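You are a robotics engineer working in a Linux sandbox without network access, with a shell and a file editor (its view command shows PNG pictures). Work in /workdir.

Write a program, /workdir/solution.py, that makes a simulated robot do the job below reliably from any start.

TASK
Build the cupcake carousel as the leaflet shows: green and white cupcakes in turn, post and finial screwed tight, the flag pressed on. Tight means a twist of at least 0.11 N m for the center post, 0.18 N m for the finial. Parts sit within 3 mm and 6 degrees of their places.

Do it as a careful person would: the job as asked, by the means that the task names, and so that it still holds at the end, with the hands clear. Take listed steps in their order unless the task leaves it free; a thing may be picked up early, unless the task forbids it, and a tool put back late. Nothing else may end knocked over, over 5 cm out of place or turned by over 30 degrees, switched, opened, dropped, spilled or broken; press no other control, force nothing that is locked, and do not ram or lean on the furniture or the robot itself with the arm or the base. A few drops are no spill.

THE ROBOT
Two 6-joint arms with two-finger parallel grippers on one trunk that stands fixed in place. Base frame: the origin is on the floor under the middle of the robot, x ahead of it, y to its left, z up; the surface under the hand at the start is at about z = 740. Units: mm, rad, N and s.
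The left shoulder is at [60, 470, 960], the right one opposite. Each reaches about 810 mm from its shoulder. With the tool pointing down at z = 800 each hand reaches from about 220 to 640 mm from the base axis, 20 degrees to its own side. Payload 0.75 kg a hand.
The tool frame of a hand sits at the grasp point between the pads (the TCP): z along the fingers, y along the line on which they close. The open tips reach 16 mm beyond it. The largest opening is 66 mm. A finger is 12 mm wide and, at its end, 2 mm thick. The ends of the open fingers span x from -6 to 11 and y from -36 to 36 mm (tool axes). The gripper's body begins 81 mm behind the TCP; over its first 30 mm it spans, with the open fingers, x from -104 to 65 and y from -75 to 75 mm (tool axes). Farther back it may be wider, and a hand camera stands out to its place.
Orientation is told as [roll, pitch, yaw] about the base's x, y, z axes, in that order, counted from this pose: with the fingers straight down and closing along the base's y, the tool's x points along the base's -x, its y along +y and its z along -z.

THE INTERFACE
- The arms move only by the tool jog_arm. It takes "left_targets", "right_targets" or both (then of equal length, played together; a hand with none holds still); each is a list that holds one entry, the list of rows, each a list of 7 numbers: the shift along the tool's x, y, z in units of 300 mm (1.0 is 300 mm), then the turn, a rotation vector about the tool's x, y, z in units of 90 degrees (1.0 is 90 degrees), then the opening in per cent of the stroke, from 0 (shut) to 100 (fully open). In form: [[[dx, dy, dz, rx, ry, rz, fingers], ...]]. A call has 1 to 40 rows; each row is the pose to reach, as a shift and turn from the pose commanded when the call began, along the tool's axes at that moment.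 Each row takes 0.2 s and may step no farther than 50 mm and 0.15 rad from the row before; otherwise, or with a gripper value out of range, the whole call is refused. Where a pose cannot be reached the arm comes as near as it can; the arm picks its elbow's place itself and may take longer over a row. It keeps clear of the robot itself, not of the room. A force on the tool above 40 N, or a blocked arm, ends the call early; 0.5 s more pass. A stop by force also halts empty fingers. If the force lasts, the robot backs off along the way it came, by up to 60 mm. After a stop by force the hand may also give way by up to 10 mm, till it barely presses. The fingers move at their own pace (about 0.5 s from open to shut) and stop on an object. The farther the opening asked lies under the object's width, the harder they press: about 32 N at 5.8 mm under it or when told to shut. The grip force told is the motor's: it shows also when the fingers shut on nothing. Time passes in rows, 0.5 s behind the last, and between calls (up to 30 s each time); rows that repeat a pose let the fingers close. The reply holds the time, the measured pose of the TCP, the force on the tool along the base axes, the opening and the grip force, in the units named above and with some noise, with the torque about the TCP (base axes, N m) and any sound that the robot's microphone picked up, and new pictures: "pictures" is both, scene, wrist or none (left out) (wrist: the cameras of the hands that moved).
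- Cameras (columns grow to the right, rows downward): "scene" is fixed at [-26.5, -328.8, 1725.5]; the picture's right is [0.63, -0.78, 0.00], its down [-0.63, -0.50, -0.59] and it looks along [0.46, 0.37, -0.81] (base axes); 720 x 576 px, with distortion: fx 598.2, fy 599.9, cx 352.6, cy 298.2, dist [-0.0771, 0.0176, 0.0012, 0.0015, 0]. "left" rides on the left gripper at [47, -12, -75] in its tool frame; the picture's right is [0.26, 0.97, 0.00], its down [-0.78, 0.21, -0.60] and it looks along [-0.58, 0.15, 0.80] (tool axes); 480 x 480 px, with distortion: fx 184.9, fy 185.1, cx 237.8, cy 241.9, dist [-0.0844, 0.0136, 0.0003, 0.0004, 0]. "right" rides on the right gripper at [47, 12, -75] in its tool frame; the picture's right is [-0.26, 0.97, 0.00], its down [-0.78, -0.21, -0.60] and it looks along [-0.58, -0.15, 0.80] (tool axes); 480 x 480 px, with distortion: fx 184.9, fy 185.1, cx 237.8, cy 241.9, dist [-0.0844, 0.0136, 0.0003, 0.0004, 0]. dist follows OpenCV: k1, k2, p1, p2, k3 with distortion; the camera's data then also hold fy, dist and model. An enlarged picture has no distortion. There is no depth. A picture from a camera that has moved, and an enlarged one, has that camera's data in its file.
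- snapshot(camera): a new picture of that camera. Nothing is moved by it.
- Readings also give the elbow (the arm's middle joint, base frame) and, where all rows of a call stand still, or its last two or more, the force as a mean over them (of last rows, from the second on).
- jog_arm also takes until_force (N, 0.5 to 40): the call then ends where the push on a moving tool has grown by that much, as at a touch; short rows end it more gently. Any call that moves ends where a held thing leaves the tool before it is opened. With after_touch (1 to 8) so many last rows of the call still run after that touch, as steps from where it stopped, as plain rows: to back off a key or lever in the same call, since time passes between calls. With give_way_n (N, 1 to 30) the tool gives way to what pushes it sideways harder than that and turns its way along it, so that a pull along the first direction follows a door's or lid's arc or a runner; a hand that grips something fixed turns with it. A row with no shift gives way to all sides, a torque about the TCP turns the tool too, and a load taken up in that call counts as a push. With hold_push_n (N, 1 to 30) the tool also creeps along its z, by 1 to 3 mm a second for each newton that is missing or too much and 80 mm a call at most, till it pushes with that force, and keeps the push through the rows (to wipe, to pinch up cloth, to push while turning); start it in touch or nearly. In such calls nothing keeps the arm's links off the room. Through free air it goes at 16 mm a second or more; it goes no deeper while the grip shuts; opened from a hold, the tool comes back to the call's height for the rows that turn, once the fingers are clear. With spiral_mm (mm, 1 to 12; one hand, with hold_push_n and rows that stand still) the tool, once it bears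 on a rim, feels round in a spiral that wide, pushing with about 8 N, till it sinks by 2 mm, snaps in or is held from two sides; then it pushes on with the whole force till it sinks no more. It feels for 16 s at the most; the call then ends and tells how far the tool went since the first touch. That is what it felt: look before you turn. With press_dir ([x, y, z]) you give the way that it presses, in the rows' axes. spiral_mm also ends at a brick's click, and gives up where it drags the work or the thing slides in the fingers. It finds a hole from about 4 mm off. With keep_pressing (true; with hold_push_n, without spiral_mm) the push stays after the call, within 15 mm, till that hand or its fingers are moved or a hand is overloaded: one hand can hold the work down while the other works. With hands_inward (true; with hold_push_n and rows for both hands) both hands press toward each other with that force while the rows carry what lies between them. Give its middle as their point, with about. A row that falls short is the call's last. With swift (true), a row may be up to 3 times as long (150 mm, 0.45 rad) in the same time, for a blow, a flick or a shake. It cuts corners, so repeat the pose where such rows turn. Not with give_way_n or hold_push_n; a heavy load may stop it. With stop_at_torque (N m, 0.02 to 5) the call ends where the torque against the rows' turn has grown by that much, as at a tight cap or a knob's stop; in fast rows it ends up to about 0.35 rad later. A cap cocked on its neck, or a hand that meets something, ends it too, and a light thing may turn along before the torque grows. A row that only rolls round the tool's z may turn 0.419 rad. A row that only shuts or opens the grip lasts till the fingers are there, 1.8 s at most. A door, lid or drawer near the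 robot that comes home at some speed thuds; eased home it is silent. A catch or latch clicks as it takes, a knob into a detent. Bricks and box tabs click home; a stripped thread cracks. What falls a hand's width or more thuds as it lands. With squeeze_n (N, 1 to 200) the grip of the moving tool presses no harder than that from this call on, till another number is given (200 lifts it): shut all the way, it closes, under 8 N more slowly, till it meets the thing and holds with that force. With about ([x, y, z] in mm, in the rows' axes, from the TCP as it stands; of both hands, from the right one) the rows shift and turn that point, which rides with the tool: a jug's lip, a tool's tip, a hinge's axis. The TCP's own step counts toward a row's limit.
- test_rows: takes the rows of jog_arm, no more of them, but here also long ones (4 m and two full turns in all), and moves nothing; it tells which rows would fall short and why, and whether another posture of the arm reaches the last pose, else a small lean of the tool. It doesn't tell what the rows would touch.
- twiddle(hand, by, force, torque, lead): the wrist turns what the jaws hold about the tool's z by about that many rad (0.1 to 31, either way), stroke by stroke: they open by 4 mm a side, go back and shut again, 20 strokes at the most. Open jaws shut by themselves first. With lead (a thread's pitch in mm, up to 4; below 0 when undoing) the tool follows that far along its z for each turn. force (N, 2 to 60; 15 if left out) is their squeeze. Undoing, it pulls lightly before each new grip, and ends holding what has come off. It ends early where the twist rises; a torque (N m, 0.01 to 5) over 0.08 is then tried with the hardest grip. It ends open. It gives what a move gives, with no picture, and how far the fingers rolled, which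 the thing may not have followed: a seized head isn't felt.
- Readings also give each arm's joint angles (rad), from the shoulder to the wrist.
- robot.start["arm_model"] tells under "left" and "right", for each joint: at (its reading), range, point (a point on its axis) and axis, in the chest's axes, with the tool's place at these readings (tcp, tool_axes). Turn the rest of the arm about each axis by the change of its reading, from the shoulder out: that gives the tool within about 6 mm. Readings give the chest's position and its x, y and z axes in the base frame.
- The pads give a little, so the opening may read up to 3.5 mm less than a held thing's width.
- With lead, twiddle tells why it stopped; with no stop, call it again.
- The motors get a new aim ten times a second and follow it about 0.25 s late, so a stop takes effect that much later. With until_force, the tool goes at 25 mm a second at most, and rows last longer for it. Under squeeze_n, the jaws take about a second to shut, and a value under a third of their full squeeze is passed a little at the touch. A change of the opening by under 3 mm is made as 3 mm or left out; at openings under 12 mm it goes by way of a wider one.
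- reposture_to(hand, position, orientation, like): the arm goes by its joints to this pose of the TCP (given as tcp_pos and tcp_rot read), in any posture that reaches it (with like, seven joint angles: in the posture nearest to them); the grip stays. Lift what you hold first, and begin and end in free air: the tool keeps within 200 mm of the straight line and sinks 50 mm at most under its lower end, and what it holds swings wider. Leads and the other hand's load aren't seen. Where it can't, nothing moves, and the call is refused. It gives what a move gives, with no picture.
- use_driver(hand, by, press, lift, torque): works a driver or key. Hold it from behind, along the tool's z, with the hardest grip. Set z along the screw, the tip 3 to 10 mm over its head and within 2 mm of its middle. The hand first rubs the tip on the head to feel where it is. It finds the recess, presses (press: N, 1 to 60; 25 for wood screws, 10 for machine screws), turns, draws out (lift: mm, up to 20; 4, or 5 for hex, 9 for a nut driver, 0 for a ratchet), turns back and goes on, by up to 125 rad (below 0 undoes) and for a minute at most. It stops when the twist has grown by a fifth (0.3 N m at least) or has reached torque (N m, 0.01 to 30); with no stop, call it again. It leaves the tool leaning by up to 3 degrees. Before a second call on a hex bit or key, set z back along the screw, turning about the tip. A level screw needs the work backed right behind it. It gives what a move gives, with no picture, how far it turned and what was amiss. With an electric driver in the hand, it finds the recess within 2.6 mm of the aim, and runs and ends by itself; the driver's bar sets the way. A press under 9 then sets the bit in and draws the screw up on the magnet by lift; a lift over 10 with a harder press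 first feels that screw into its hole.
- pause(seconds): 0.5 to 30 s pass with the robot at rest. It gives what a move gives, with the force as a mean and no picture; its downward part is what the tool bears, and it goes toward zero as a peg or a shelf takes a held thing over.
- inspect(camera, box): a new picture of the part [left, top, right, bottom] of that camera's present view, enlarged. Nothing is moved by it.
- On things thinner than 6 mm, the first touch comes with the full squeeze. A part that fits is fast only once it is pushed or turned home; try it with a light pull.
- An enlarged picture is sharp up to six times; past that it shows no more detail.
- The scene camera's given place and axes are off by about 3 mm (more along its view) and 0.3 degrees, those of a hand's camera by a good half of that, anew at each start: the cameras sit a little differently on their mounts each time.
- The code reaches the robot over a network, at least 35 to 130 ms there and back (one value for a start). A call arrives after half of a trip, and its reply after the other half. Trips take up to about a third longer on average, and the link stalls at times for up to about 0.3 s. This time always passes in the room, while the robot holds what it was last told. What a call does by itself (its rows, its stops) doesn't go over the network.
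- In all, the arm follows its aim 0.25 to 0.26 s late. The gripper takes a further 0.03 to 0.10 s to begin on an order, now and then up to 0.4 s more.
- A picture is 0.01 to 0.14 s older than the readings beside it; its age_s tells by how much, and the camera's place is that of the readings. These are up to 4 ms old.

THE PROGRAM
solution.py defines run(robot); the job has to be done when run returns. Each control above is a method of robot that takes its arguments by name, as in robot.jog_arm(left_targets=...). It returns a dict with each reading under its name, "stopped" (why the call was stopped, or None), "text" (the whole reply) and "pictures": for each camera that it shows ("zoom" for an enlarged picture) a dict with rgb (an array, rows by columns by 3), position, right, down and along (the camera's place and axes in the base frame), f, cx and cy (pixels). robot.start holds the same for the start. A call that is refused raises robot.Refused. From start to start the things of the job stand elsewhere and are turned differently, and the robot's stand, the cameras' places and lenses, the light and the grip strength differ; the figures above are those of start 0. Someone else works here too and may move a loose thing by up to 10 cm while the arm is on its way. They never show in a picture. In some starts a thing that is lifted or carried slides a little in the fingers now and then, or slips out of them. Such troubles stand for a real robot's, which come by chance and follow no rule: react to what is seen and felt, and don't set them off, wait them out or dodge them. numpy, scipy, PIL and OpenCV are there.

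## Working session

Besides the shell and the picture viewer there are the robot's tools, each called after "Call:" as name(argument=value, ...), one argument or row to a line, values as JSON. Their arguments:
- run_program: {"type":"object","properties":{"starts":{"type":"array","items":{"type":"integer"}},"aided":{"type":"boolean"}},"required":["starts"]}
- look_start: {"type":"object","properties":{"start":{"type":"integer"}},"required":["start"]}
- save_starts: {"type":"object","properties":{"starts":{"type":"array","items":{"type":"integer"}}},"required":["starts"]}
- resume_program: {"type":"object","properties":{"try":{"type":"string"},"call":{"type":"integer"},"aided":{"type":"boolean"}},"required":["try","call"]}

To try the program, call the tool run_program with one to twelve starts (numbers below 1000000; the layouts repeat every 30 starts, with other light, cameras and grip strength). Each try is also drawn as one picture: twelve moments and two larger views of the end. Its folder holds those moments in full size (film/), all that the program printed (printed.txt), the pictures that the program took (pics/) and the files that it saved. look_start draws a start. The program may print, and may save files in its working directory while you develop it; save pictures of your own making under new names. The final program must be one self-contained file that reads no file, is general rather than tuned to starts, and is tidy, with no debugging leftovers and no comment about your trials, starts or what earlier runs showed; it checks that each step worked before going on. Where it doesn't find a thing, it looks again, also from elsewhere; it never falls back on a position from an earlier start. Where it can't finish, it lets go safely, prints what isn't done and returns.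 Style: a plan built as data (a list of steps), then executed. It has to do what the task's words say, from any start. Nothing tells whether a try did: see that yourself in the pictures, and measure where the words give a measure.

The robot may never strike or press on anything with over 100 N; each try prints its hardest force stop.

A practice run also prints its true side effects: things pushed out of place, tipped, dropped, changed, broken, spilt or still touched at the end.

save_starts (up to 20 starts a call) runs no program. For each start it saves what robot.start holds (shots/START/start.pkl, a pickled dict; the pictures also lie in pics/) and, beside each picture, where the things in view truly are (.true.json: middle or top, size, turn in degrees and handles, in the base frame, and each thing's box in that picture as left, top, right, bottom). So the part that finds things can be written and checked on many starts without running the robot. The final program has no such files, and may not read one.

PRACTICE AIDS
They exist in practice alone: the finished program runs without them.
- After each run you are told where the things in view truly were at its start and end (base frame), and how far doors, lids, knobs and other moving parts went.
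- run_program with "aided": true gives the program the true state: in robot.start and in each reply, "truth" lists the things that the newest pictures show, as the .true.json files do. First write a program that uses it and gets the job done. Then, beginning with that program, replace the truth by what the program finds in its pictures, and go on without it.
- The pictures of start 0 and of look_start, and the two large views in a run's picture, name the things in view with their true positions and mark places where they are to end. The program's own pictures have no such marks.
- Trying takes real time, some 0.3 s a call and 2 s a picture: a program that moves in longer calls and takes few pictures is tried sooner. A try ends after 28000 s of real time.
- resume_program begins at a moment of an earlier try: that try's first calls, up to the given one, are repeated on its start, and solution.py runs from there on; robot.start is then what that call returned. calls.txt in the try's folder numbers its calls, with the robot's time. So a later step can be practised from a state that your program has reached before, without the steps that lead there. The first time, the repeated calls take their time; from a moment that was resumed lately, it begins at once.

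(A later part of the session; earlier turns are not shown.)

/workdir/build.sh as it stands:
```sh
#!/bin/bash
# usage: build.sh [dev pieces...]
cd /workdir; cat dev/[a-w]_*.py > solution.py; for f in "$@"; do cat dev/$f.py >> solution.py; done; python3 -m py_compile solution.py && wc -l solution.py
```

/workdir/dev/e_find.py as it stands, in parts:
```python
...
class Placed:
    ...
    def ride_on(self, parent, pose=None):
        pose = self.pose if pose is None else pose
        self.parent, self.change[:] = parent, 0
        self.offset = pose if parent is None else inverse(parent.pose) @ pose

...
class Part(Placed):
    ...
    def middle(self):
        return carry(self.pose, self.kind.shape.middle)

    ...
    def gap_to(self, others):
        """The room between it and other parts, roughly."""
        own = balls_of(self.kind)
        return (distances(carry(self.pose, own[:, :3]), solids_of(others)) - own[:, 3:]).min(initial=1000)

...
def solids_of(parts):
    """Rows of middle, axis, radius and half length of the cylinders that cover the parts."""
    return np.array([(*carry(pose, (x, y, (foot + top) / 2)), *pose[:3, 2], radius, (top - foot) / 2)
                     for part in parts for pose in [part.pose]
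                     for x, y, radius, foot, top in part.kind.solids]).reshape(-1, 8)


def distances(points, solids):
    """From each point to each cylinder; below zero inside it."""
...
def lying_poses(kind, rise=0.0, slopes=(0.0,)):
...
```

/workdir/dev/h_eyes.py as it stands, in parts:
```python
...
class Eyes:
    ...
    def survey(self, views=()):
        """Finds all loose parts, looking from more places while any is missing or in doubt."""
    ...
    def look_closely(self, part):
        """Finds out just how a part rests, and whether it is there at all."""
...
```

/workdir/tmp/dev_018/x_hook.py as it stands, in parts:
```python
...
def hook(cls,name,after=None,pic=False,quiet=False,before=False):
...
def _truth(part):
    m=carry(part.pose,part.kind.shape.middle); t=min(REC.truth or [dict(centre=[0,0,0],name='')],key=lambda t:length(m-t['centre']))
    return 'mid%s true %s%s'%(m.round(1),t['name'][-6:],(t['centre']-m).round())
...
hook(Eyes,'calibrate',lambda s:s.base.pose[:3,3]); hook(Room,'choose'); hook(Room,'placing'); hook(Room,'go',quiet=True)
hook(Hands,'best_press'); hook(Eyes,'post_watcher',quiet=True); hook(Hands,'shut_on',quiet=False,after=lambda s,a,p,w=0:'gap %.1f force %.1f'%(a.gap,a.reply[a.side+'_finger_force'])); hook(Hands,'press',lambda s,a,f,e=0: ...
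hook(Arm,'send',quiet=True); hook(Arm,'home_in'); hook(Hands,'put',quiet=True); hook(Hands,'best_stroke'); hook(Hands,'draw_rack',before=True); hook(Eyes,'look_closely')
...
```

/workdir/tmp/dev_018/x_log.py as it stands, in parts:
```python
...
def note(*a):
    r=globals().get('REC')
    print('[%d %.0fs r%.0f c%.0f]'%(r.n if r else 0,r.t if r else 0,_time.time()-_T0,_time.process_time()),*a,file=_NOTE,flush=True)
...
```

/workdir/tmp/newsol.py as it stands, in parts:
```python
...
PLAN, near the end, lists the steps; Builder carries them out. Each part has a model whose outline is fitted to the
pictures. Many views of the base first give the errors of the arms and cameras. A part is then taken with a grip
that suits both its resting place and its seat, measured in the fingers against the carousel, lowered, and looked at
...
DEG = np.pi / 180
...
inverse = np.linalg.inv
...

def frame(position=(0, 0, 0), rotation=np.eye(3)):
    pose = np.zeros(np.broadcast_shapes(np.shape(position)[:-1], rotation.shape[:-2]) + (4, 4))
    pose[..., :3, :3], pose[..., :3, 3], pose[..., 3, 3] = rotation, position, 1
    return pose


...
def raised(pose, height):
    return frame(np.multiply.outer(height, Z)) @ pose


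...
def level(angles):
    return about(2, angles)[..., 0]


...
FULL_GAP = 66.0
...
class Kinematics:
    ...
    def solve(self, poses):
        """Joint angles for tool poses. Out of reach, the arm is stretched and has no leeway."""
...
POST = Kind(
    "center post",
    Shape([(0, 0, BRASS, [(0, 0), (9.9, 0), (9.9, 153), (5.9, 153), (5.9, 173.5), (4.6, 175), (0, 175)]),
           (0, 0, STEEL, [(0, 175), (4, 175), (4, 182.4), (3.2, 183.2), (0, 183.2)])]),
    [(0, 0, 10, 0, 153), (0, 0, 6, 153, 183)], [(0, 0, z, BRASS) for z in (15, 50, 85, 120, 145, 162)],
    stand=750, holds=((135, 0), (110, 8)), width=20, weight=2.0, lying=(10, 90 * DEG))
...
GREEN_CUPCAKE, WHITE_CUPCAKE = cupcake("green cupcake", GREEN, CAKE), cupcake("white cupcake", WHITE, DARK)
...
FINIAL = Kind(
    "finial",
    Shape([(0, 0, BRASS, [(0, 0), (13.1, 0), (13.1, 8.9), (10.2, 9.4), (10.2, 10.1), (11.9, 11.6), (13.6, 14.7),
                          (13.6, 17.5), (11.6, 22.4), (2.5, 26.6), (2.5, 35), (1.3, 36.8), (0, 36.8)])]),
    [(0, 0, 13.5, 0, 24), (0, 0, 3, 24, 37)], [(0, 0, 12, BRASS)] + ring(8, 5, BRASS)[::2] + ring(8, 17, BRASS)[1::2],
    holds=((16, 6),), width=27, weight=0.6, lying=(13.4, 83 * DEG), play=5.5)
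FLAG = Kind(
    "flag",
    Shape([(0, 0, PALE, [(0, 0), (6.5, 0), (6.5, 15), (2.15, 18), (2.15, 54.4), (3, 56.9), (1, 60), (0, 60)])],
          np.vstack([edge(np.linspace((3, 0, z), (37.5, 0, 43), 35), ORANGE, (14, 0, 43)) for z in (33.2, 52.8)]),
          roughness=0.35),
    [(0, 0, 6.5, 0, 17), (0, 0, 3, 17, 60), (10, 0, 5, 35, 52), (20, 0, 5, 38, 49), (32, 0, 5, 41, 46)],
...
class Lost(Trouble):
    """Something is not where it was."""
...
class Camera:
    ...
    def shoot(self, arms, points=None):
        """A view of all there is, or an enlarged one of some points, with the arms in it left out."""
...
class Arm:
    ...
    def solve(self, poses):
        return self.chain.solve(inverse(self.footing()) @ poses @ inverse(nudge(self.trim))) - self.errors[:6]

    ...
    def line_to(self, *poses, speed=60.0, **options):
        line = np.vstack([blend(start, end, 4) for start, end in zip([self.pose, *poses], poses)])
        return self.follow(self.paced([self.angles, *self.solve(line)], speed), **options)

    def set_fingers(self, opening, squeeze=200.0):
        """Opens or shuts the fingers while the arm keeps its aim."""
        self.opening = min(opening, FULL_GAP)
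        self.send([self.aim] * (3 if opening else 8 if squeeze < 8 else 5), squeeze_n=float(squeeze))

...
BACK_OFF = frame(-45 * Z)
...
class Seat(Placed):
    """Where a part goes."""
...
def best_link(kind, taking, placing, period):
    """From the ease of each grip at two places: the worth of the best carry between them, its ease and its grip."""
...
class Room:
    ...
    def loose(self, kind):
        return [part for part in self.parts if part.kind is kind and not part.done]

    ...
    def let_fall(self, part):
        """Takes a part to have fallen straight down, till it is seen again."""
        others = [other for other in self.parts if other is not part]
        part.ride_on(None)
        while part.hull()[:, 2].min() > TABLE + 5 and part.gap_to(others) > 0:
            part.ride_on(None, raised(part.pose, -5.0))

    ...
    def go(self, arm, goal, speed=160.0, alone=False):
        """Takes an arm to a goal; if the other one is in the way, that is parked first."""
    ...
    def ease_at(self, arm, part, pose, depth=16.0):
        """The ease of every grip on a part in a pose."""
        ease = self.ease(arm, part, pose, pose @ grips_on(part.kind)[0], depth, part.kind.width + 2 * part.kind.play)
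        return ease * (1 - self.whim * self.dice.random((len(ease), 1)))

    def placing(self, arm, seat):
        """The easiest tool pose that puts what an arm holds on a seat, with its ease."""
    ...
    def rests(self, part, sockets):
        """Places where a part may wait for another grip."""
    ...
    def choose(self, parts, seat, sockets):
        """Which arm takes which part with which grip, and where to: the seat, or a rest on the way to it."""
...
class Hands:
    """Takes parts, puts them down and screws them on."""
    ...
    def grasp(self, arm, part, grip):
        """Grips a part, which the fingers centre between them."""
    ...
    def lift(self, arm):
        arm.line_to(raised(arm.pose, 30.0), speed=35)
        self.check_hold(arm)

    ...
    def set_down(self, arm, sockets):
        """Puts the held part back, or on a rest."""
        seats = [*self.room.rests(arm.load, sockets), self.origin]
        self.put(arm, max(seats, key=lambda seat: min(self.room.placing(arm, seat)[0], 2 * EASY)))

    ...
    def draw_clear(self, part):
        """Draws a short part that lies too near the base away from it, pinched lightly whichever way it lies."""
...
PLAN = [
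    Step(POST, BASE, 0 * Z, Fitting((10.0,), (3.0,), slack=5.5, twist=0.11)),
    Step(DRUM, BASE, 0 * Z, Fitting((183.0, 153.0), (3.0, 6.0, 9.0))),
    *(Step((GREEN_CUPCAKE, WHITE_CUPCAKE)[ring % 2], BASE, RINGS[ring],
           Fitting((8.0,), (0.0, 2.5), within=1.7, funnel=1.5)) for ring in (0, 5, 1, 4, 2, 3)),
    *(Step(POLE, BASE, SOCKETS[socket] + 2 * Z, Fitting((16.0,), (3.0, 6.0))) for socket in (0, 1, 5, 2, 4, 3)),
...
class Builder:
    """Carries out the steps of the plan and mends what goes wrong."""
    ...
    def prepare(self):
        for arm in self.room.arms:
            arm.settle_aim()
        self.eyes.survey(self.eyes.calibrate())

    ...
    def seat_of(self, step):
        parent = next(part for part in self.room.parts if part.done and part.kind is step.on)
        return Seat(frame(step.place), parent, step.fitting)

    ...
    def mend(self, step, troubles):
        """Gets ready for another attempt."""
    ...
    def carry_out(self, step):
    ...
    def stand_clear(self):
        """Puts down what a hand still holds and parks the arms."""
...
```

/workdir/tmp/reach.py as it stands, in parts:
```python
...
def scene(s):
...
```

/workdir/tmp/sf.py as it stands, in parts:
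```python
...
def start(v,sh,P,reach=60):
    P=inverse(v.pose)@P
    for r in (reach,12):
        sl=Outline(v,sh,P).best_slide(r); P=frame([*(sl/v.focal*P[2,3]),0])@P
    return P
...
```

```bash
cd /workdir; sed -n 1,192p dev/e_find.py; cat tmp/clr.py; grep -n "DROP" -A12 runs/017_start126/note.txt | cut -c1-220 | head -40; grep -n "attempt center" runs/017_start126/note.txt | head -2
```

```text
# ---------------------------------------------------------------- finding parts

PLAIN = 0.45  # the score from which a find is beyond doubt


class Placed:
    """A pose that rides on a parent's and that a fit may change."""

    def __init__(self, offset=np.eye(4), parent=None):
        self.offset, self.parent, self.change = offset, parent, np.zeros(6)

    @property
    def pose(self):
        local = self.offset @ nudge(self.change)
        return local if self.parent is None else self.parent.pose @ local

    def ride_on(self, parent, pose=None):
        pose = self.pose if pose is None else pose
        self.parent, self.change[:] = parent, 0
        self.offset = pose if parent is None else inverse(parent.pose) @ pose

    def keep_change(self):
        self.ride_on(self.parent)


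class Part(Placed):
    def __init__(self, kind, pose):
        super().__init__(pose)
        self.kind, self.done = kind, False
        self.squash = np.eye(4)  # how the fingers deform it
        self.caught = False  # by a thread or a push fit, so that it can't be lifted
        self.fast = False  # screwed tight or snapped on

    @property
    def lying(self):
        return slant(self.pose) > 45 * DEG

    @property
    def perched(self):
        """Whether it lies on something other than the table."""
        return self.lying and self.middle[2] > TABLE + 25

    @property
    def middle(self):
        return carry(self.pose, self.kind.shape.middle)

    def freedom(self, shift, rise=0.0, tilt=0.0, spin=0.15):
        """How far its pose may be off, as an unknown of a fit."""
        lying = self.lying and self.parent is None
        up = np.arange(3) == (np.abs(self.pose[2, :2]).argmax() if lying else 2)
        turns = np.where(up, spin, tilt + lying * (0.15 if self.perched else 0.05)) * [1, 1, bool(self.kind.period)]
        return self.change, [*np.where(up, rise + 2 * lying, shift), *turns]

    def gap_to(self, others):
        """The room between it and other parts, roughly."""
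        own = balls_of(self.kind)
        return (distances(carry(self.pose, own[:, :3]), solids_of(others)) - own[:, 3:]).min(initial=1000)

    def hull(self):
        return carry(self.pose, np.vstack([(x, y, z) + radius * level(np.arange(12) * 30 * DEG)
                                           for x, y, radius, *ends in self.kind.solids for z in ends]))


@functools.lru_cache(None)
def balls_of(kind):
    """Balls (x, y, z, radius) that stand for a part: rings of them for a wide piece, a row for a slim one."""
    balls = []
    for x, y, radius, foot, top in kind.solids:
        inset = min(radius, (top - foot) / 2)
        heights = np.linspace(foot + inset, top - inset, int((top - foot) / (radius + 8)) + 1)
        if radius < 25:
            balls += [(x, y, z, radius) for z in heights]
        else:
            count = int(radius / 4)
            rim = (radius - 9) * level(np.arange(count) * 2 * np.pi / count)
            balls += [(x + dx, y + dy, z, 9) for z in heights for dx, dy, _ in rim]
    return np.array(balls, float)


def solids_of(parts):
    """Rows of middle, axis, radius and half length of the cylinders that cover the parts."""
    return np.array([(*carry(pose, (x, y, (foot + top) / 2)), *pose[:3, 2], radius, (top - foot) / 2)
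                     for part in parts for pose in [part.pose]
                     for x, y, radius, foot, top in part.kind.solids]).reshape(-1, 8)


def distances(points, solids):
    """From each point to each cylinder; below zero inside it."""
    middles, axes = solids[:, :3], solids[:, 3:6]
    along = points @ axes.T - (middles * axes).sum(1)
    square = (points ** 2).sum(-1)[..., None] - 2 * points @ middles.T + (middles ** 2).sum(1) - along ** 2
    side, end = np.sqrt(np.maximum(square, 0)) - solids[:, 6], np.abs(along) - solids[:, 7]
    return np.hypot(np.maximum(side, 0), np.maximum(end, 0)) + np.minimum(np.maximum(side, end), 0)


def standing_poses(kind, height):
    count = {0: 1, 60 * DEG: 8}.get(kind.period, 18)
    return spun(np.arange(count) * kind.period / count) @ frame(Z * height)


def lying_poses(kind, rise=0.0, slopes=(0.0,)):
    height, tilt = kind.lying
    count = 12 if kind.shape.radius < 40 else 36
    sides = spun(np.array([90, -90] if kind is FLAG else [0]) * DEG)
    headings = spun(np.arange(count) * 2 * np.pi / count)
    return np.vstack([headings @ frame(Z * (TABLE + height + rise), about(1, tilt + slope))
                      @ frame(-kind.shape.middle) @ side for slope in slopes for side in sides])


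def stray_poses(kind):
    """Groups of the ways in which a part that has fallen may rest over the point (0, 0), the likeliest first."""
    groups = []
    if kind.lying and kind.shape.radius > 40:
        propped = lying_poses(kind, 13, np.array([13, -13]) / kind.shape.radius)
        groups += [lying_poses(kind), propped, lying_poses(kind, 20)]
    elif kind.lying:
        groups += [lying_poses(kind), lying_poses(kind, 10)]
    return groups + [standing_poses(kind, TABLE + rise) for rise in (0, 20) if abs(TABLE + rise - kind.stand) > 8]


def perched_poses(kind):
    """Groups of the ways in which a long part may lie across the base's rings, or slope down from them."""
    end_for_end = frame(2 * kind.shape.middle, about(0, np.pi))
    groups = [lying_poses(kind, rise, [drop / kind.shape.radius]) for rise, drop in ((26, 13), (22, 25))]
    return [lying_poses(kind, 28)] + [np.vstack([poses, poses @ end_for_end]) for poses in groups]


def likeness(views, fresh, kind, rest, places):
    """How well the colours fit a kind at each of these places, from 0 to 1; only fresh pixels count."""
    probes = [probe for probe in kind.probes if probe[3] != WOOD or slant(rest) < 0.1]
    backs = [inverse(view.pose) for view in views]
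    total, alive = np.zeros(len(places)), np.arange(len(places))
    for count, (*point, material) in enumerate(probes, 1):
        votes, seen = 0.02, 0.1
        for view, back, unexplained in zip(views, backs, fresh):
            local = np.float32(carry(back, places[alive] + carry(rest, point)))
            pixels = view.pixels(local)
            weight = view.sees(pixels, unexplained) * np.minimum(view.focal[0] / length(local), 1) ** 2
            votes, seen = votes + view.sample(view.map(material, True), pixels) * weight / 1000, seen + weight
        total[alive] += votes / seen
        alive = alive[total[alive] > 0.3 * count - 0.06 * (count - 1) ** 1.2 - 0.05]
    return total / len(probes)


def settle(views, part, known):
    """Fits a part to the views that show its place best, a second time if in doubt. Returns the agreement."""
    sharpest = sorted(views, key=lambda view: -view.sharpness(part.middle * [1, 1, 0] + TABLE * Z))[:6]
    for _ in range(2):
        match = agreement(fit(sharpest, [part], [part.freedom(8)], (7, 3, 2), known)[:, 0])
        part.keep_change()
        if not 0.18 < match < 0.55:
            break
    return match


def apart(rated, known):
    """Of pairs of score and part, the best ones that stand neither in each other nor in known parts, the best first."""
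    kept = []
    for score, part in sorted(rated, key=lambda pair: -pair[0]):
        if part.gap_to([*known, *(other for _, other in kept)]) > -5:
            kept.append((score, part))
    return kept


def find(views, kind, count, known, area, rests=None):
    """The likeliest parts of a kind that the views show in an area, besides the known ones, with their scores.

    They rest in one of the given ways, or else stand as that kind waits.
    """
    step = 7 if kind.shape.wide else 5
    (x0, y0), (x1, y1) = area
    places = np.array(np.meshgrid(np.arange(x0, x1, step), np.arange(y0, y1, step), 0.0)).reshape(3, -1).T
    fresh = [view.open.copy() for view in views]
    for (view, unexplained), part in itertools.product(zip(views, fresh), known):
        view.mask(part.hull(), unexplained)
    rests = standing_poses(kind, kind.stand) if rests is None else rests
    scores = np.array([likeness(views, fresh, kind, rest, places) for rest in rests])
    best, found = scores.max(0), []
    for tried in range(36):
        index, plain = best.argmax(), sum(score > PLAIN for score, _ in found)
        if plain > count or best[index] < (0.25 if tried < 2 * count + 5 else 0.5 + (plain == count)):
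            break
        ways = scores[:, index].argmax() - np.arange(0, len(rests), 2 if len(rests) < 15 else len(rests) // 2)
        parts, score = [Part(kind, frame(places[index]) @ rests[way]) for way in ways], PLAIN
        if parts[0].gap_to(known) > -8:
            match, part = max(((settle(views, part, known), part) for part in parts), key=lambda pair: pair[0])
            score = match * np.sqrt(best[index])
            found = apart([*found, (score, part)], known)
        best[length(places - places[index]) < max(kind.solids[0][2], 14) * (0.6 if score < PLAIN else 1)] = 0
    return found[:count]
# planning of draw_clear with the carousel built up to the canopy
from svlib import *
start=pickle.load(open('/workdir/shots/2/start.pkl','rb'))
class R: pass
r=R(); r.start=start
def setup(bx,by):
    room=N.Room([N.Arm(r,s) for s in('left','right')]); eyes=N.Eyes(r,room); hands=N.Hands(room,eyes)
    for a in room.arms: a.angles=a.parking
    b=eyes.base=N.Part(N.BASE,N.frame([bx,by,760],N.about(2,rng.uniform(0,1)))); b.done=True; room.parts=[b]
    for st in N.PLAN[:15]:
        p=N.Part(st.kind,b.pose@N.frame(st.place)); p.ride_on(b); p.done=True; room.parts.append(p)
    room.free_spots=np.array([(x,y,740) for x in range(280,460,20) for y in range(-420,400,20)],float)
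    return room,eyes,hands,b
class Stop(Exception): pass
rng=np.random.default_rng(1)
for bx,by in ((495,-50),(445,50),(550,50)):
  for ang in (-140,180,-100,140):
    out=[]
    for hd in (0,45,90,135,180):
        room,eyes,hands,b=setup(bx,by); d=N.level(ang*N.DEG)
        rest=N.spun((ang+hd)*N.DEG)@N.lying_poses(N.FINIAL)[0]; R0=128
        while True:
            f=N.Part(N.FINIAL,N.frame([bx,by,0]+d*R0)@rest)
            if f.gap_to([b])>1.5: break
            R0+=1
        room.parts.append(f); seat=N.Seat(N.frame(N.PLAN[15].place),room.parts[1],N.PLAN[15].fitting)
        def can():
            try: a,p,g,s=room.choose([f],seat,[]); return 'S' if s is seat else 'r'
            except N.Hemmed: return '-'
        before=can(); got=[]
        def app(arm,part,grip,w): got.append((arm.side[0],int(np.arccos(-(part.pose@grip)[2,2])/N.DEG),int(w))); arm.set_fingers=lambda *a:None; arm.line_to=lambda *a,**k:None
        hands.approach=app; eyes.look_closely=lambda p:None; t=time.time(); hands.draw_clear(f); t=time.time()-t
        out.append('%s%s%s'%(before,got[0] if got else 'NONE',can()))
    print(bx,by,ang,*out,'%.1fs'%t,flush=True)
13:[72 120s r195 c19] DROP center post from [474.  16. 789.] height 41
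14-[75 125s r200 c19] put left seat[498.  51. 760.] RAISES dropped on purpose
15-[75 125s r200 c19] attempt center post0 RAISES dropped on purpose
16-[75 125s r200 c19] PRINT Trying again: dropped on purpose.
17-[75 125s r200 c19] >> mend center post0 [1]
18-[76 126s r202 c19] mend center post0 [1] RAISES the center post slipped out of the fingers
19-[76 126s r202 c19] PRINT Trying again: the center post slipped out of the fingers.
20-[76 126s r202 c19] >> mend center post0 [2]
21-[76 126s r202 c19] >> survey
22-[98 164s r343 c77] take_stock [11] -> False [('bas', 498, 51), ('can', 640, -237), ('dru', 437, -328), ('pol', 604, 236), ('pol', 611, 276), ('pol', 641, 434), ('pol', 633, 395), ('pol', 626, 355), ('pol', 618, 316), 
23-[123 240s r454 c99] take_stock [17] -> False [('bas', 498, 50), ('can', 640, -237), ('dru', 436, -328), ('pol', 604, 236), ('pol', 634, 394), ('pol', 619, 316), ('pol', 641, 434), ('pol', 611, 276), ('pol', 626, 355),
24-[123 240s r454 c99] survey -> None 
25-[125 266s r477 c99] check_part left center post False -> 0.09 mid[497.8  50.4 847. ] true r post[-53.  92. -74.] slant0
5:[61 82s r149 c18] >> attempt center post0
15:[75 125s r200 c19] attempt center post0 RAISES dropped on purpose
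```

```bash
cd /workdir; cat > dev/x10.py <<'EOF'

# ---- dev only: practise a part lying at the base's rim, and a post lying on the base
hook(Hands,'draw_clear',lambda s,p:'gap %.1f '%p.gap_to([B.eyes.base])+_truth(p),before=True)
def lay_at_rim(kind,r):
    room,hands,eyes=B.room,B.hands,B.eyes; base=eyes.base
    part=room.loose(kind)[0]; eyes.look_closely(part); rests=lying_poses(kind); plans=[]
    taking={a:room.ease_at(a,part,part.pose) for a in room.arms}
    for _ in range(60):
        ang=r.choice([-1,1])*r.uniform(100,165)*DEG; rest=rests[r.integers(len(rests))]; R0=125
        while Part(kind,frame(base.pose[:3,3]*[1,1,0]+R0*level(ang))@rest).gap_to([base])<28: R0+=2
        pose=frame(base.pose[:3,3]*[1,1,0]+R0*level(ang))@rest
        if Part(kind,pose).gap_to([p for p in room.parts if p not in(base,part)])<45 or distances(Part(kind,pose).middle[None],room.fixtures).min()<45: continue
        for a in room.arms:
            w,e,g=best_link(kind,taking[a],room.ease_at(a,part,pose),0.0)
            if e>0.1: plans.append((w,a,g,pose))
        if len(plans)>=3: break
    w,a,g,pose=max(plans,key=lambda p:p[0]); note('LAY',kind.name,a.side,pose[:3,3])
    hands.grasp(a,part,g); hands.lift(a)
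    tool=pose@inverse(part.pose)@a.pose
    room.go(a,a.solve(raised(tool,25))); a.line_to(raised(tool,2.0),speed=25)
    part.ride_on(None,pose); a.load=None; part.squash=np.eye(4); a.set_fingers(kind.width+10); a.line_to(a.pose@BACK_OFF)
    eyes.look_closely(part)
    gap=part.gap_to([base]); globals()['DRAW']=-(gap-1); room.daring=4
    try: hands.draw_clear(part)
    finally: globals()['DRAW']=38.0; room.daring=0
    note('PRINT LAID',kind.name,'gap %.1f'%part.gap_to([base]),_truth(part))
    for a in room.arms: room.go(a,a.parking)
    return part
def rim_test(kind,r):
    room,hands,eyes=B.room,B.hands,B.eyes; base=eyes.base
    part=lay_at_rim(kind,r); keep=room.fixtures
    step=next(s for s in PLAN if s.kind is kind); i=PLAN.index(step)
    room.fixtures=np.vstack([keep,solids_of([Part(s.kind,base.pose@frame(s.place)) for s in PLAN[:min(i,15)]])])
    seat=Seat(base.pose@frame({FINIAL:174.3*Z,FLAG:201*Z}.get(kind,step.place)),None,step.fitting)
    try:
        for k in range(3):
            try:
                part=min(room.loose(kind),key=lambda p:p.gap_to([base]))
                eyes.look_closely(part); hands.draw_clear(part)
                a,part,g,stop=room.choose([part],seat,[]); hands.grasp(a,part,g); hands.lift(a)
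                note('PRINT RIM OK',kind.name,k); return hands.set_down(a,[])
            except Trouble as e:
                note('PRINT RIM TROUBLE',e); room.daring+=2*isinstance(e,Hemmed)
                if B.holder: return hands.set_down(B.holder,[])
                eyes.survey()
    finally: room.fixtures=keep; room.daring=0
def post_test(r):
    room,hands,eyes=B.room,B.hands,B.eyes; step=PLAN[0]; seat=B.seat_of(step)
    a,part,g,stop=room.choose(room.loose(POST),seat,[]); hands.grasp(a,part,g); hands.lift(a)
    ease,tool=room.placing(a,seat); way=r.uniform(0,2*np.pi); foot=seat.pose[:3,3]
    tip=frame(foot+r.uniform(20,45)*level(way))@frame(rotation=Rotation.from_rotvec(-14*DEG*level(way+np.pi/2+r.uniform(-.5,.5))).as_matrix())@frame(-foot)
    room.go(a,a.solve(raised(tip@tool,22))); a.set_fingers(FULL_GAP); a.load=None; room.let_fall(part)
    a.line_to(a.pose@BACK_OFF); room.go(a,a.parking); B.eyes.scene.shoot(room.arms); note('PRINT POST DROPPED',[t for t in REC.truth if 'post' in t['name']][:1])
    Hands.screw=lambda s,p,st:setattr(p,'fast',True)
    B.stale=True; B.mend(step,[Lost('x')]); B.carry_out(step); note('PRINT POST OK',_truth(B.built[step]))
def _run(robot):
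    r=np.random.default_rng(int(abs(robot.start['pictures']['scene']['position'][0])*100))
    b=Builder(robot); b.prepare()
    for test in (lambda:rim_test(FINIAL,r),lambda:rim_test([FLAG,GREEN_CUPCAKE,FLAG][r.integers(3)],r),lambda:post_test(r)):
        try: test()
        except (Trouble,ValueError,IndexError) as e:
            note('PRINT TEST FAILED',repr(e),_tb.format_exc()[-400:]); b.room.daring=0; b.stand_clear(); b.eyes.survey()
    b.stand_clear()
WATCH=1380
EOF
./build.sh x_watch x_log x_hook x7 x10
```

```text
2346 solution.py
```

Call:
run_program(
  starts=[150,152,155,158,161,166,172,176],
  aided=true,
)

```text
start 150: the program ran to its end; ended at 627 s after 295 calls; force stops 1, the hardest at 48 N; side effects: none; picture: runs/019_start150/film.png
truly, at the start (base frame, mm): mirror drum middle [402.0, -385.0, 800.0], turned -19.0 degrees; mini cupcake middle [293.0, 491.0, 766.0], turned -105.0 degrees; mini cupcake middle [458.0, 324.0, 766.0], turned -32.0 degrees; mini cupcake middle [473.0, 415.0, 766.0], turned -27.0 degrees; mini cupcake middle [321.0, 328.0, 766.0], turned -22.0 degrees; mini cupcake middle [397.0, 608.0, 766.0], turned 66.0 degrees; mini cupcake middle [640.0, 635.0, 766.0], turned 119.0 degrees; twisted pole middle [572.0, 512.0, 810.0], turned -84.0 degrees; twisted pole middle [577.0, 472.0, 810.0], turned -84.0 degrees; twisted pole middle [581.0, 432.0, 810.0], turned -84.0 degrees; twisted pole middle [585.0, 392.0, 810.0], turned -84.0 degrees; twisted pole middle [590.0, 353.0, 810.0], turned -84.0 degrees; twisted pole middle [594.0, 313.0, 810.0], turned -84.0 degrees; striped canopy middle [571.0, -174.0, 774.0], turned 178.0 degrees; center post middle [284.0, -45.0, 842.0], turned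 -75.0 degrees; finial middle [291.0, 9.0, 754.0], turned 171.0 degrees
truly, at the end (base frame, mm): mirror drum middle [402.0, -385.0, 800.0], turned -19.0 degrees; mini cupcake middle [293.0, 491.0, 766.0], turned -105.0 degrees; mini cupcake middle [458.0, 324.0, 766.0], turned -32.0 degrees; mini cupcake middle [293.0, 42.0, 760.0], turned 75.0 degrees; mini cupcake middle [321.0, 328.0, 766.0], turned -22.0 degrees; mini cupcake middle [397.0, 608.0, 766.0], turned 66.0 degrees; mini cupcake middle [640.0, 635.0, 766.0], turned 119.0 degrees; twisted pole middle [572.0, 512.0, 810.0], turned -84.0 degrees; twisted pole middle [577.0, 472.0, 810.0], turned -84.0 degrees; twisted pole middle [581.0, 432.0, 810.0], turned -84.0 degrees; twisted pole middle [585.0, 392.0, 810.0], turned -84.0 degrees; twisted pole middle [590.0, 353.0, 810.0], turned -84.0 degrees; twisted pole middle [594.0, 313.0, 810.0], turned -84.0 degrees; striped canopy middle [571.0, -174.0, 774.0], turned 178.0 degrees; center post middle [445.0, 150.0, 857.0], turned 175.0 degrees; finial middle [405.0, -37.0, 754.0], turned 172.0 degrees
steps done 1 t 626.9

start 152: the program ran to its end; ended at 502 s after 247 calls; force stops 0; side effects: none; picture: runs/019_start152/film.png
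truly, at the start (base frame, mm): mirror drum middle [345.0, -413.0, 800.0], turned 51.0 degrees; mini cupcake middle [467.0, 551.0, 766.0], turned -138.0 degrees; mini cupcake middle [611.0, 13.0, 766.0], turned -147.0 degrees; mini cupcake middle [436.0, 310.0, 766.0], turned 81.0 degrees; mini cupcake middle [351.0, 302.0, 766.0], turned 3.0 degrees; mini cupcake middle [561.0, 525.0, 766.0], turned -32.0 degrees; mini cupcake middle [646.0, 270.0, 766.0], turned 70.0 degrees; twisted pole middle [554.0, 410.0, 810.0], turned -87.0 degrees; twisted pole middle [556.0, 370.0, 810.0], turned -87.0 degrees; twisted pole middle [558.0, 330.0, 810.0], turned -87.0 degrees; twisted pole middle [560.0, 290.0, 810.0], turned -87.0 degrees; twisted pole middle [562.0, 250.0, 810.0], turned -87.0 degrees; twisted pole middle [564.0, 210.0, 810.0], turned -87.0 degrees; striped canopy middle [581.0, -260.0, 774.0], turned -79.0 degrees; center post middle [330.0, -188.0, 842.0], turned -100.0 degrees; finial middle [272.0, -13.0, 754.0], turned 165.0 degrees
truly, at the end (base frame, mm): mirror drum middle [345.0, -413.0, 800.0], turned 51.0 degrees; mini cupcake middle [467.0, 551.0, 766.0], turned -138.0 degrees; mini cupcake middle [611.0, 13.0, 766.0], turned -147.0 degrees; mini cupcake middle [322.0, 179.0, 766.0], turned -127.0 degrees; mini cupcake middle [351.0, 302.0, 766.0], turned 3.0 degrees; mini cupcake middle [561.0, 525.0, 766.0], turned -32.0 degrees; mini cupcake middle [646.0, 270.0, 766.0], turned 70.0 degrees; twisted pole middle [554.0, 410.0, 810.0], turned -87.0 degrees; twisted pole middle [556.0, 370.0, 810.0], turned -87.0 degrees; twisted pole middle [558.0, 330.0, 810.0], turned -87.0 degrees; twisted pole middle [560.0, 290.0, 810.0], turned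 -87.0 degrees; twisted pole middle [562.0, 250.0, 810.0], turned -87.0 degrees; twisted pole middle [564.0, 210.0, 810.0], turned -87.0 degrees; striped canopy middle [581.0, -260.0, 774.0], turned -79.0 degrees; center post middle [445.0, 51.0, 857.0], turned -15.0 degrees; finial middle [285.0, -60.0, 754.0], turned 107.0 degrees
steps done 1 t 502.0

start 155: the program ran to its end; ended at 517 s after 251 calls; force stops 1, the hardest at 44 N; side effects: none; picture: runs/019_start155/film.png
truly, at the start (base frame, mm): mirror drum middle [387.0, -341.0, 800.0], turned 24.0 degrees; mini cupcake middle [625.0, 555.0, 766.0], turned 69.0 degrees; mini cupcake middle [464.0, 352.0, 766.0], turned 131.0 degrees; mini cupcake middle [333.0, 242.0, 766.0], turned 67.0 degrees; mini cupcake middle [467.0, 436.0, 766.0], turned -117.0 degrees; mini cupcake middle [689.0, 292.0, 766.0], turned 174.0 degrees; mini cupcake middle [477.0, 501.0, 766.0], turned -177.0 degrees; twisted pole middle [610.0, 475.0, 810.0], turned -90.0 degrees; twisted pole middle [610.0, 435.0, 810.0], turned -90.0 degrees; twisted pole middle [610.0, 395.0, 810.0], turned -90.0 degrees; twisted pole middle [610.0, 355.0, 810.0], turned -90.0 degrees; twisted pole middle [610.0, 315.0, 810.0], turned -90.0 degrees; twisted pole middle [610.0, 275.0, 810.0], turned -90.0 degrees; striped canopy middle [587.0, -316.0, 774.0], turned -114.0 degrees; center post middle [370.0, -99.0, 842.0], turned -92.0 degrees; finial middle [293.0, -50.0, 754.0], turned -174.0 degrees
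truly, at the end (base frame, mm): mirror drum middle [387.0, -341.0, 800.0], turned 24.0 degrees; mini cupcake middle [625.0, 555.0, 766.0], turned 69.0 degrees; mini cupcake middle [464.0, 352.0, 766.0], turned 131.0 degrees; mini cupcake middle [333.0, 242.0, 766.0], turned 67.0 degrees; mini cupcake middle [467.0, 436.0, 766.0], turned -117.0 degrees; mini cupcake middle [689.0, 292.0, 766.0], turned 174.0 degrees; mini cupcake middle [477.0, 501.0, 766.0], turned -177.0 degrees; twisted pole middle [610.0, 475.0, 810.0], turned -90.0 degrees; twisted pole middle [610.0, 435.0, 810.0], turned -90.0 degrees; twisted pole middle [610.0, 395.0, 810.0], turned -90.0 degrees; twisted pole middle [610.0, 355.0, 810.0], turned -90.0 degrees; twisted pole middle [610.0, 315.0, 810.0], turned -90.0 degrees; twisted pole middle [610.0, 275.0, 810.0], turned -90.0 degrees; striped canopy middle [587.0, -316.0, 774.0], turned -114.0 degrees; center post middle [495.0, 100.0, 857.0], turned 115.0 degrees; finial middle [311.0, 0.0, 754.0], turned -74.0 degrees
steps done 1 t 517.2

start 158: the program ran to its end; ended at 543 s after 268 calls; force stops 0; side effects: none; picture: runs/019_start158/film.png
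truly, at the start (base frame, mm): mirror drum middle [345.0, -445.0, 800.0], turned 106.0 degrees; mini cupcake middle [535.0, 276.0, 766.0], turned 123.0 degrees; mini cupcake middle [397.0, 422.0, 766.0], turned -18.0 degrees; mini cupcake middle [509.0, 469.0, 766.0], turned -39.0 degrees; mini cupcake middle [380.0, 282.0, 766.0], turned -145.0 degrees; mini cupcake middle [596.0, 365.0, 766.0], turned 90.0 degrees; mini cupcake middle [455.0, 341.0, 766.0], turned 109.0 degrees; twisted pole middle [673.0, 347.0, 810.0], turned -91.0 degrees; twisted pole middle [672.0, 307.0, 810.0], turned -91.0 degrees; twisted pole middle [672.0, 267.0, 810.0], turned -91.0 degrees; twisted pole middle [671.0, 227.0, 810.0], turned -91.0 degrees; twisted pole middle [671.0, 187.0, 810.0], turned -91.0 degrees; twisted pole middle [670.0, 147.0, 810.0], turned -91.0 degrees; striped canopy middle [598.0, -270.0, 774.0], turned 83.0 degrees; center post middle [364.0, -181.0, 842.0], turned -72.0 degrees; finial middle [293.0, -204.0, 754.0], turned 59.0 degrees
truly, at the end (base frame, mm): mirror drum middle [345.0, -445.0, 800.0], turned 106.0 degrees; mini cupcake middle [535.0, 276.0, 766.0], turned 123.0 degrees; mini cupcake middle [397.0, 422.0, 766.0], turned -18.0 degrees; mini cupcake middle [509.0, 469.0, 766.0], turned -39.0 degrees; mini cupcake middle [380.0, 282.0, 766.0], turned -145.0 degrees; mini cupcake middle [596.0, 365.0, 766.0], turned 90.0 degrees; mini cupcake middle [455.0, 341.0, 766.0], turned 109.0 degrees; twisted pole middle [673.0, 347.0, 810.0], turned -91.0 degrees; twisted pole middle [672.0, 307.0, 810.0], turned -91.0 degrees; twisted pole middle [672.0, 267.0, 810.0], turned -91.0 degrees; twisted pole middle [671.0, 227.0, 810.0],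 turned -91.0 degrees; twisted pole middle [671.0, 187.0, 810.0], turned -91.0 degrees; twisted pole middle [670.0, 147.0, 810.0], turned -91.0 degrees; striped canopy middle [616.0, -212.0, 774.0], turned 78.0 degrees; center post middle [495.0, 50.0, 857.0], turned 155.0 degrees; finial middle [315.0, -60.0, 758.0], turned 126.0 degrees
steps done 1 t 542.5

start 161: the program ran to its end; ended at 772 s after 318 calls; force stops 1, the hardest at 41 N; side effects: none; picture: runs/019_start161/film.png
truly, at the start (base frame, mm): mirror drum middle [337.0, -303.0, 800.0], turned -25.0 degrees; mini cupcake middle [286.0, 324.0, 766.0], turned -18.0 degrees; mini cupcake middle [278.0, 121.0, 766.0], turned -52.0 degrees; mini cupcake middle [620.0, 73.0, 766.0], turned -71.0 degrees; mini cupcake middle [484.0, 273.0, 766.0], turned -24.0 degrees; mini cupcake middle [662.0, 410.0, 766.0], turned -80.0 degrees; mini cupcake middle [360.0, 470.0, 766.0], turned 117.0 degrees; twisted pole middle [573.0, 478.0, 810.0], turned -90.0 degrees; twisted pole middle [572.0, 438.0, 810.0], turned -90.0 degrees; twisted pole middle [572.0, 398.0, 810.0], turned -90.0 degrees; twisted pole middle [572.0, 358.0, 810.0], turned -90.0 degrees; twisted pole middle [572.0, 318.0, 810.0], turned -90.0 degrees; twisted pole middle [571.0, 278.0, 810.0], turned -90.0 degrees; striped canopy middle [581.0, -171.0, 774.0], turned -9.0 degrees; center post middle [348.0, -85.0, 842.0], turned -103.0 degrees; finial middle [408.0, -201.0, 754.0], turned 120.0 degrees
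truly, at the end (base frame, mm): mirror drum middle [337.0, -303.0, 800.0], turned -25.0 degrees; mini cupcake middle [286.0, 324.0, 766.0], turned -18.0 degrees; mini cupcake middle [278.0, 121.0, 766.0], turned -52.0 degrees; mini cupcake middle [281.0, 226.0, 760.0], turned -60.0 degrees; mini cupcake middle [484.0, 273.0, 766.0], turned -24.0 degrees; mini cupcake middle [662.0, 410.0, 766.0], turned -80.0 degrees; mini cupcake middle [360.0, 470.0, 766.0], turned 117.0 degrees; twisted pole middle [573.0, 478.0, 810.0], turned -90.0 degrees; twisted pole middle [572.0, 438.0, 810.0], turned -90.0 degrees; twisted pole middle [572.0, 398.0, 810.0], turned -90.0 degrees; twisted pole middle [572.0, 358.0, 810.0], turned -90.0 degrees; twisted pole middle [572.0, 318.0, 810.0], turned -90.0 degrees; twisted pole middle [571.0, 278.0, 810.0], turned -90.0 degrees; striped canopy middle [581.0, -171.0, 774.0], turned -9.0 degrees; center post middle [359.0, -86.0, 842.0], turned -104.0 degrees; finial middle [429.0, -82.0, 758.0], turned 121.0 degrees
crash
steps done 0 t 771.8

start 166: the program ran to its end; ended at 588 s after 277 calls; force stops 0; side effects: none; picture: runs/019_start166/film.png
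truly, at the start (base frame, mm): mirror drum middle [332.0, -392.0, 800.0], turned 158.0 degrees; mini cupcake middle [309.0, 439.0, 766.0], turned -85.0 degrees; mini cupcake middle [360.0, 364.0, 766.0], turned 81.0 degrees; mini cupcake middle [431.0, 581.0, 766.0], turned -95.0 degrees; mini cupcake middle [389.0, 303.0, 766.0], turned 93.0 degrees; mini cupcake middle [647.0, 445.0, 766.0], turned 55.0 degrees; mini cupcake middle [657.0, 527.0, 766.0], turned 172.0 degrees; twisted pole middle [494.0, 528.0, 810.0], turned -86.0 degrees; twisted pole middle [496.0, 488.0, 810.0], turned -86.0 degrees; twisted pole middle [499.0, 448.0, 810.0], turned -86.0 degrees; twisted pole middle [502.0, 408.0, 810.0], turned -86.0 degrees; twisted pole middle [505.0, 368.0, 810.0], turned -86.0 degrees; twisted pole middle [507.0, 328.0, 810.0], turned -86.0 degrees; striped canopy middle [476.0, -190.0, 774.0], turned 94.0 degrees; center post middle [285.0, -118.0, 842.0], turned -88.0 degrees; finial middle [282.0, 49.0, 754.0], turned -176.0 degrees
truly, at the end (base frame, mm): mirror drum middle [332.0, -392.0, 800.0], turned 158.0 degrees; mini cupcake middle [309.0, 439.0, 766.0], turned -85.0 degrees; mini cupcake middle [360.0, 364.0, 766.0], turned 81.0 degrees; mini cupcake middle [431.0, 581.0, 766.0], turned -95.0 degrees; mini cupcake middle [389.0, 303.0, 766.0], turned 93.0 degrees; mini cupcake middle [647.0, 445.0, 766.0], turned 55.0 degrees; mini cupcake middle [657.0, 527.0, 766.0], turned 172.0 degrees; twisted pole middle [494.0, 528.0, 810.0], turned -86.0 degrees; twisted pole middle [496.0, 488.0, 810.0], turned -86.0 degrees; twisted pole middle [499.0, 448.0, 810.0], turned -86.0 degrees; twisted pole middle [502.0, 408.0, 810.0], turned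 -86.0 degrees; twisted pole middle [505.0, 368.0, 810.0], turned -86.0 degrees; twisted pole middle [507.0, 328.0, 810.0], turned -86.0 degrees; striped canopy middle [476.0, -190.0, 774.0], turned 94.0 degrees; center post middle [445.0, 100.0, 857.0], turned 89.0 degrees; finial middle [301.0, -19.0, 754.0], turned 107.0 degrees
steps done 1 t 587.7

start 172: the program ran to its end; ended at 820 s after 341 calls; force stops 0; side effects: none; picture: runs/019_start172/film.png
truly, at the start (base frame, mm): mirror drum middle [325.0, -471.0, 800.0], turned 133.0 degrees; mini cupcake middle [319.0, 21.0, 766.0], turned 113.0 degrees; mini cupcake middle [748.0, 193.0, 766.0], turned -99.0 degrees; mini cupcake middle [434.0, 156.0, 766.0], turned 163.0 degrees; mini cupcake middle [351.0, 126.0, 766.0], turned 61.0 degrees; mini cupcake middle [408.0, 365.0, 766.0], turned 101.0 degrees; mini cupcake middle [361.0, 222.0, 766.0], turned 64.0 degrees; twisted pole middle [514.0, 328.0, 810.0], turned -78.0 degrees; twisted pole middle [523.0, 289.0, 810.0], turned -78.0 degrees; twisted pole middle [531.0, 250.0, 810.0], turned -78.0 degrees; twisted pole middle [540.0, 211.0, 810.0], turned -78.0 degrees; twisted pole middle [548.0, 172.0, 810.0], turned -78.0 degrees; twisted pole middle [557.0, 133.0, 810.0], turned -78.0 degrees; striped canopy middle [571.0, -451.0, 774.0], turned 108.0 degrees; center post middle [357.0, -244.0, 842.0], turned -88.0 degrees; finial middle [345.0, -134.0, 754.0], turned -16.0 degrees
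truly, at the end (base frame, mm): mirror drum middle [325.0, -471.0, 800.0], turned 133.0 degrees; mini cupcake middle [319.0, 21.0, 766.0], turned 113.0 degrees; mini cupcake middle [748.0, 193.0, 766.0], turned -99.0 degrees; mini cupcake middle [434.0, 156.0, 766.0], turned 163.0 degrees; mini cupcake middle [351.0, 126.0, 766.0], turned 61.0 degrees; mini cupcake middle [408.0, 365.0, 766.0], turned 101.0 degrees; mini cupcake middle [361.0, 222.0, 766.0], turned 64.0 degrees; twisted pole middle [514.0, 328.0, 810.0], turned -78.0 degrees; twisted pole middle [523.0, 289.0, 810.0], turned -78.0 degrees; twisted pole middle [531.0, 250.0, 810.0], turned -78.0 degrees; twisted pole middle [540.0, 211.0, 810.0], turned -78.0 degrees; twisted pole middle [548.0, 172.0, 810.0], turned -78.0 degrees; twisted pole middle [557.0, 133.0, 810.0], turned -78.0 degrees; striped canopy middle [571.0, -451.0, 774.0], turned 108.0 degrees; center post middle [517.0, -5.0, 778.0], turned -49.0 degrees; finial middle [321.0, -140.0, 754.0], turned -136.0 degrees
crash
steps done 0 t 819.4

start 176: the program ran to its end; ended at 965 s after 396 calls; force stops 0; side effects: none; picture: runs/019_start176/film.png
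truly, at the start (base frame, mm): mirror drum middle [577.0, -130.0, 800.0], turned -135.0 degrees; mini cupcake middle [450.0, 421.0, 766.0], turned -60.0 degrees; mini cupcake middle [489.0, 513.0, 766.0], turned 41.0 degrees; mini cupcake middle [726.0, 249.0, 766.0], turned 10.0 degrees; mini cupcake middle [332.0, 114.0, 766.0], turned 170.0 degrees; mini cupcake middle [675.0, 486.0, 766.0], turned -137.0 degrees; mini cupcake middle [426.0, 335.0, 766.0], turned 67.0 degrees; twisted pole middle [567.0, 400.0, 810.0], turned -89.0 degrees; twisted pole middle [568.0, 360.0, 810.0], turned -89.0 degrees; twisted pole middle [569.0, 320.0, 810.0], turned -89.0 degrees; twisted pole middle [570.0, 280.0, 810.0], turned -89.0 degrees; twisted pole middle [571.0, 240.0, 810.0], turned -89.0 degrees; twisted pole middle [572.0, 200.0, 810.0], turned -89.0 degrees; striped canopy middle [574.0, -319.0, 774.0], turned 172.0 degrees; center post middle [334.0, -152.0, 842.0], turned -78.0 degrees; finial middle [298.0, -386.0, 754.0], turned 125.0 degrees
truly, at the end (base frame, mm): mirror drum middle [577.0, -130.0, 800.0], turned -135.0 degrees; mini cupcake middle [450.0, 421.0, 766.0], turned -60.0 degrees; mini cupcake middle [489.0, 513.0, 766.0], turned 41.0 degrees; mini cupcake middle [726.0, 249.0, 766.0], turned 10.0 degrees; mini cupcake middle [332.0, 114.0, 766.0], turned 170.0 degrees; mini cupcake middle [675.0, 486.0, 766.0], turned -137.0 degrees; mini cupcake middle [426.0, 335.0, 766.0], turned 67.0 degrees; twisted pole middle [567.0, 400.0, 810.0], turned -89.0 degrees; twisted pole middle [568.0, 360.0, 810.0], turned -89.0 degrees; twisted pole middle [569.0, 320.0, 810.0], turned -89.0 degrees; twisted pole middle [570.0, 280.0, 810.0],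 turned -89.0 degrees; twisted pole middle [571.0, 240.0, 810.0], turned -89.0 degrees; twisted pole middle [572.0, 200.0, 810.0], turned -89.0 degrees; striped canopy middle [574.0, -319.0, 774.0], turned 172.0 degrees; center post middle [495.0, 50.0, 857.0], turned -100.0 degrees; finial middle [335.0, -59.0, 754.0], turned -132.0 degrees
steps done 1 t 964.6
```

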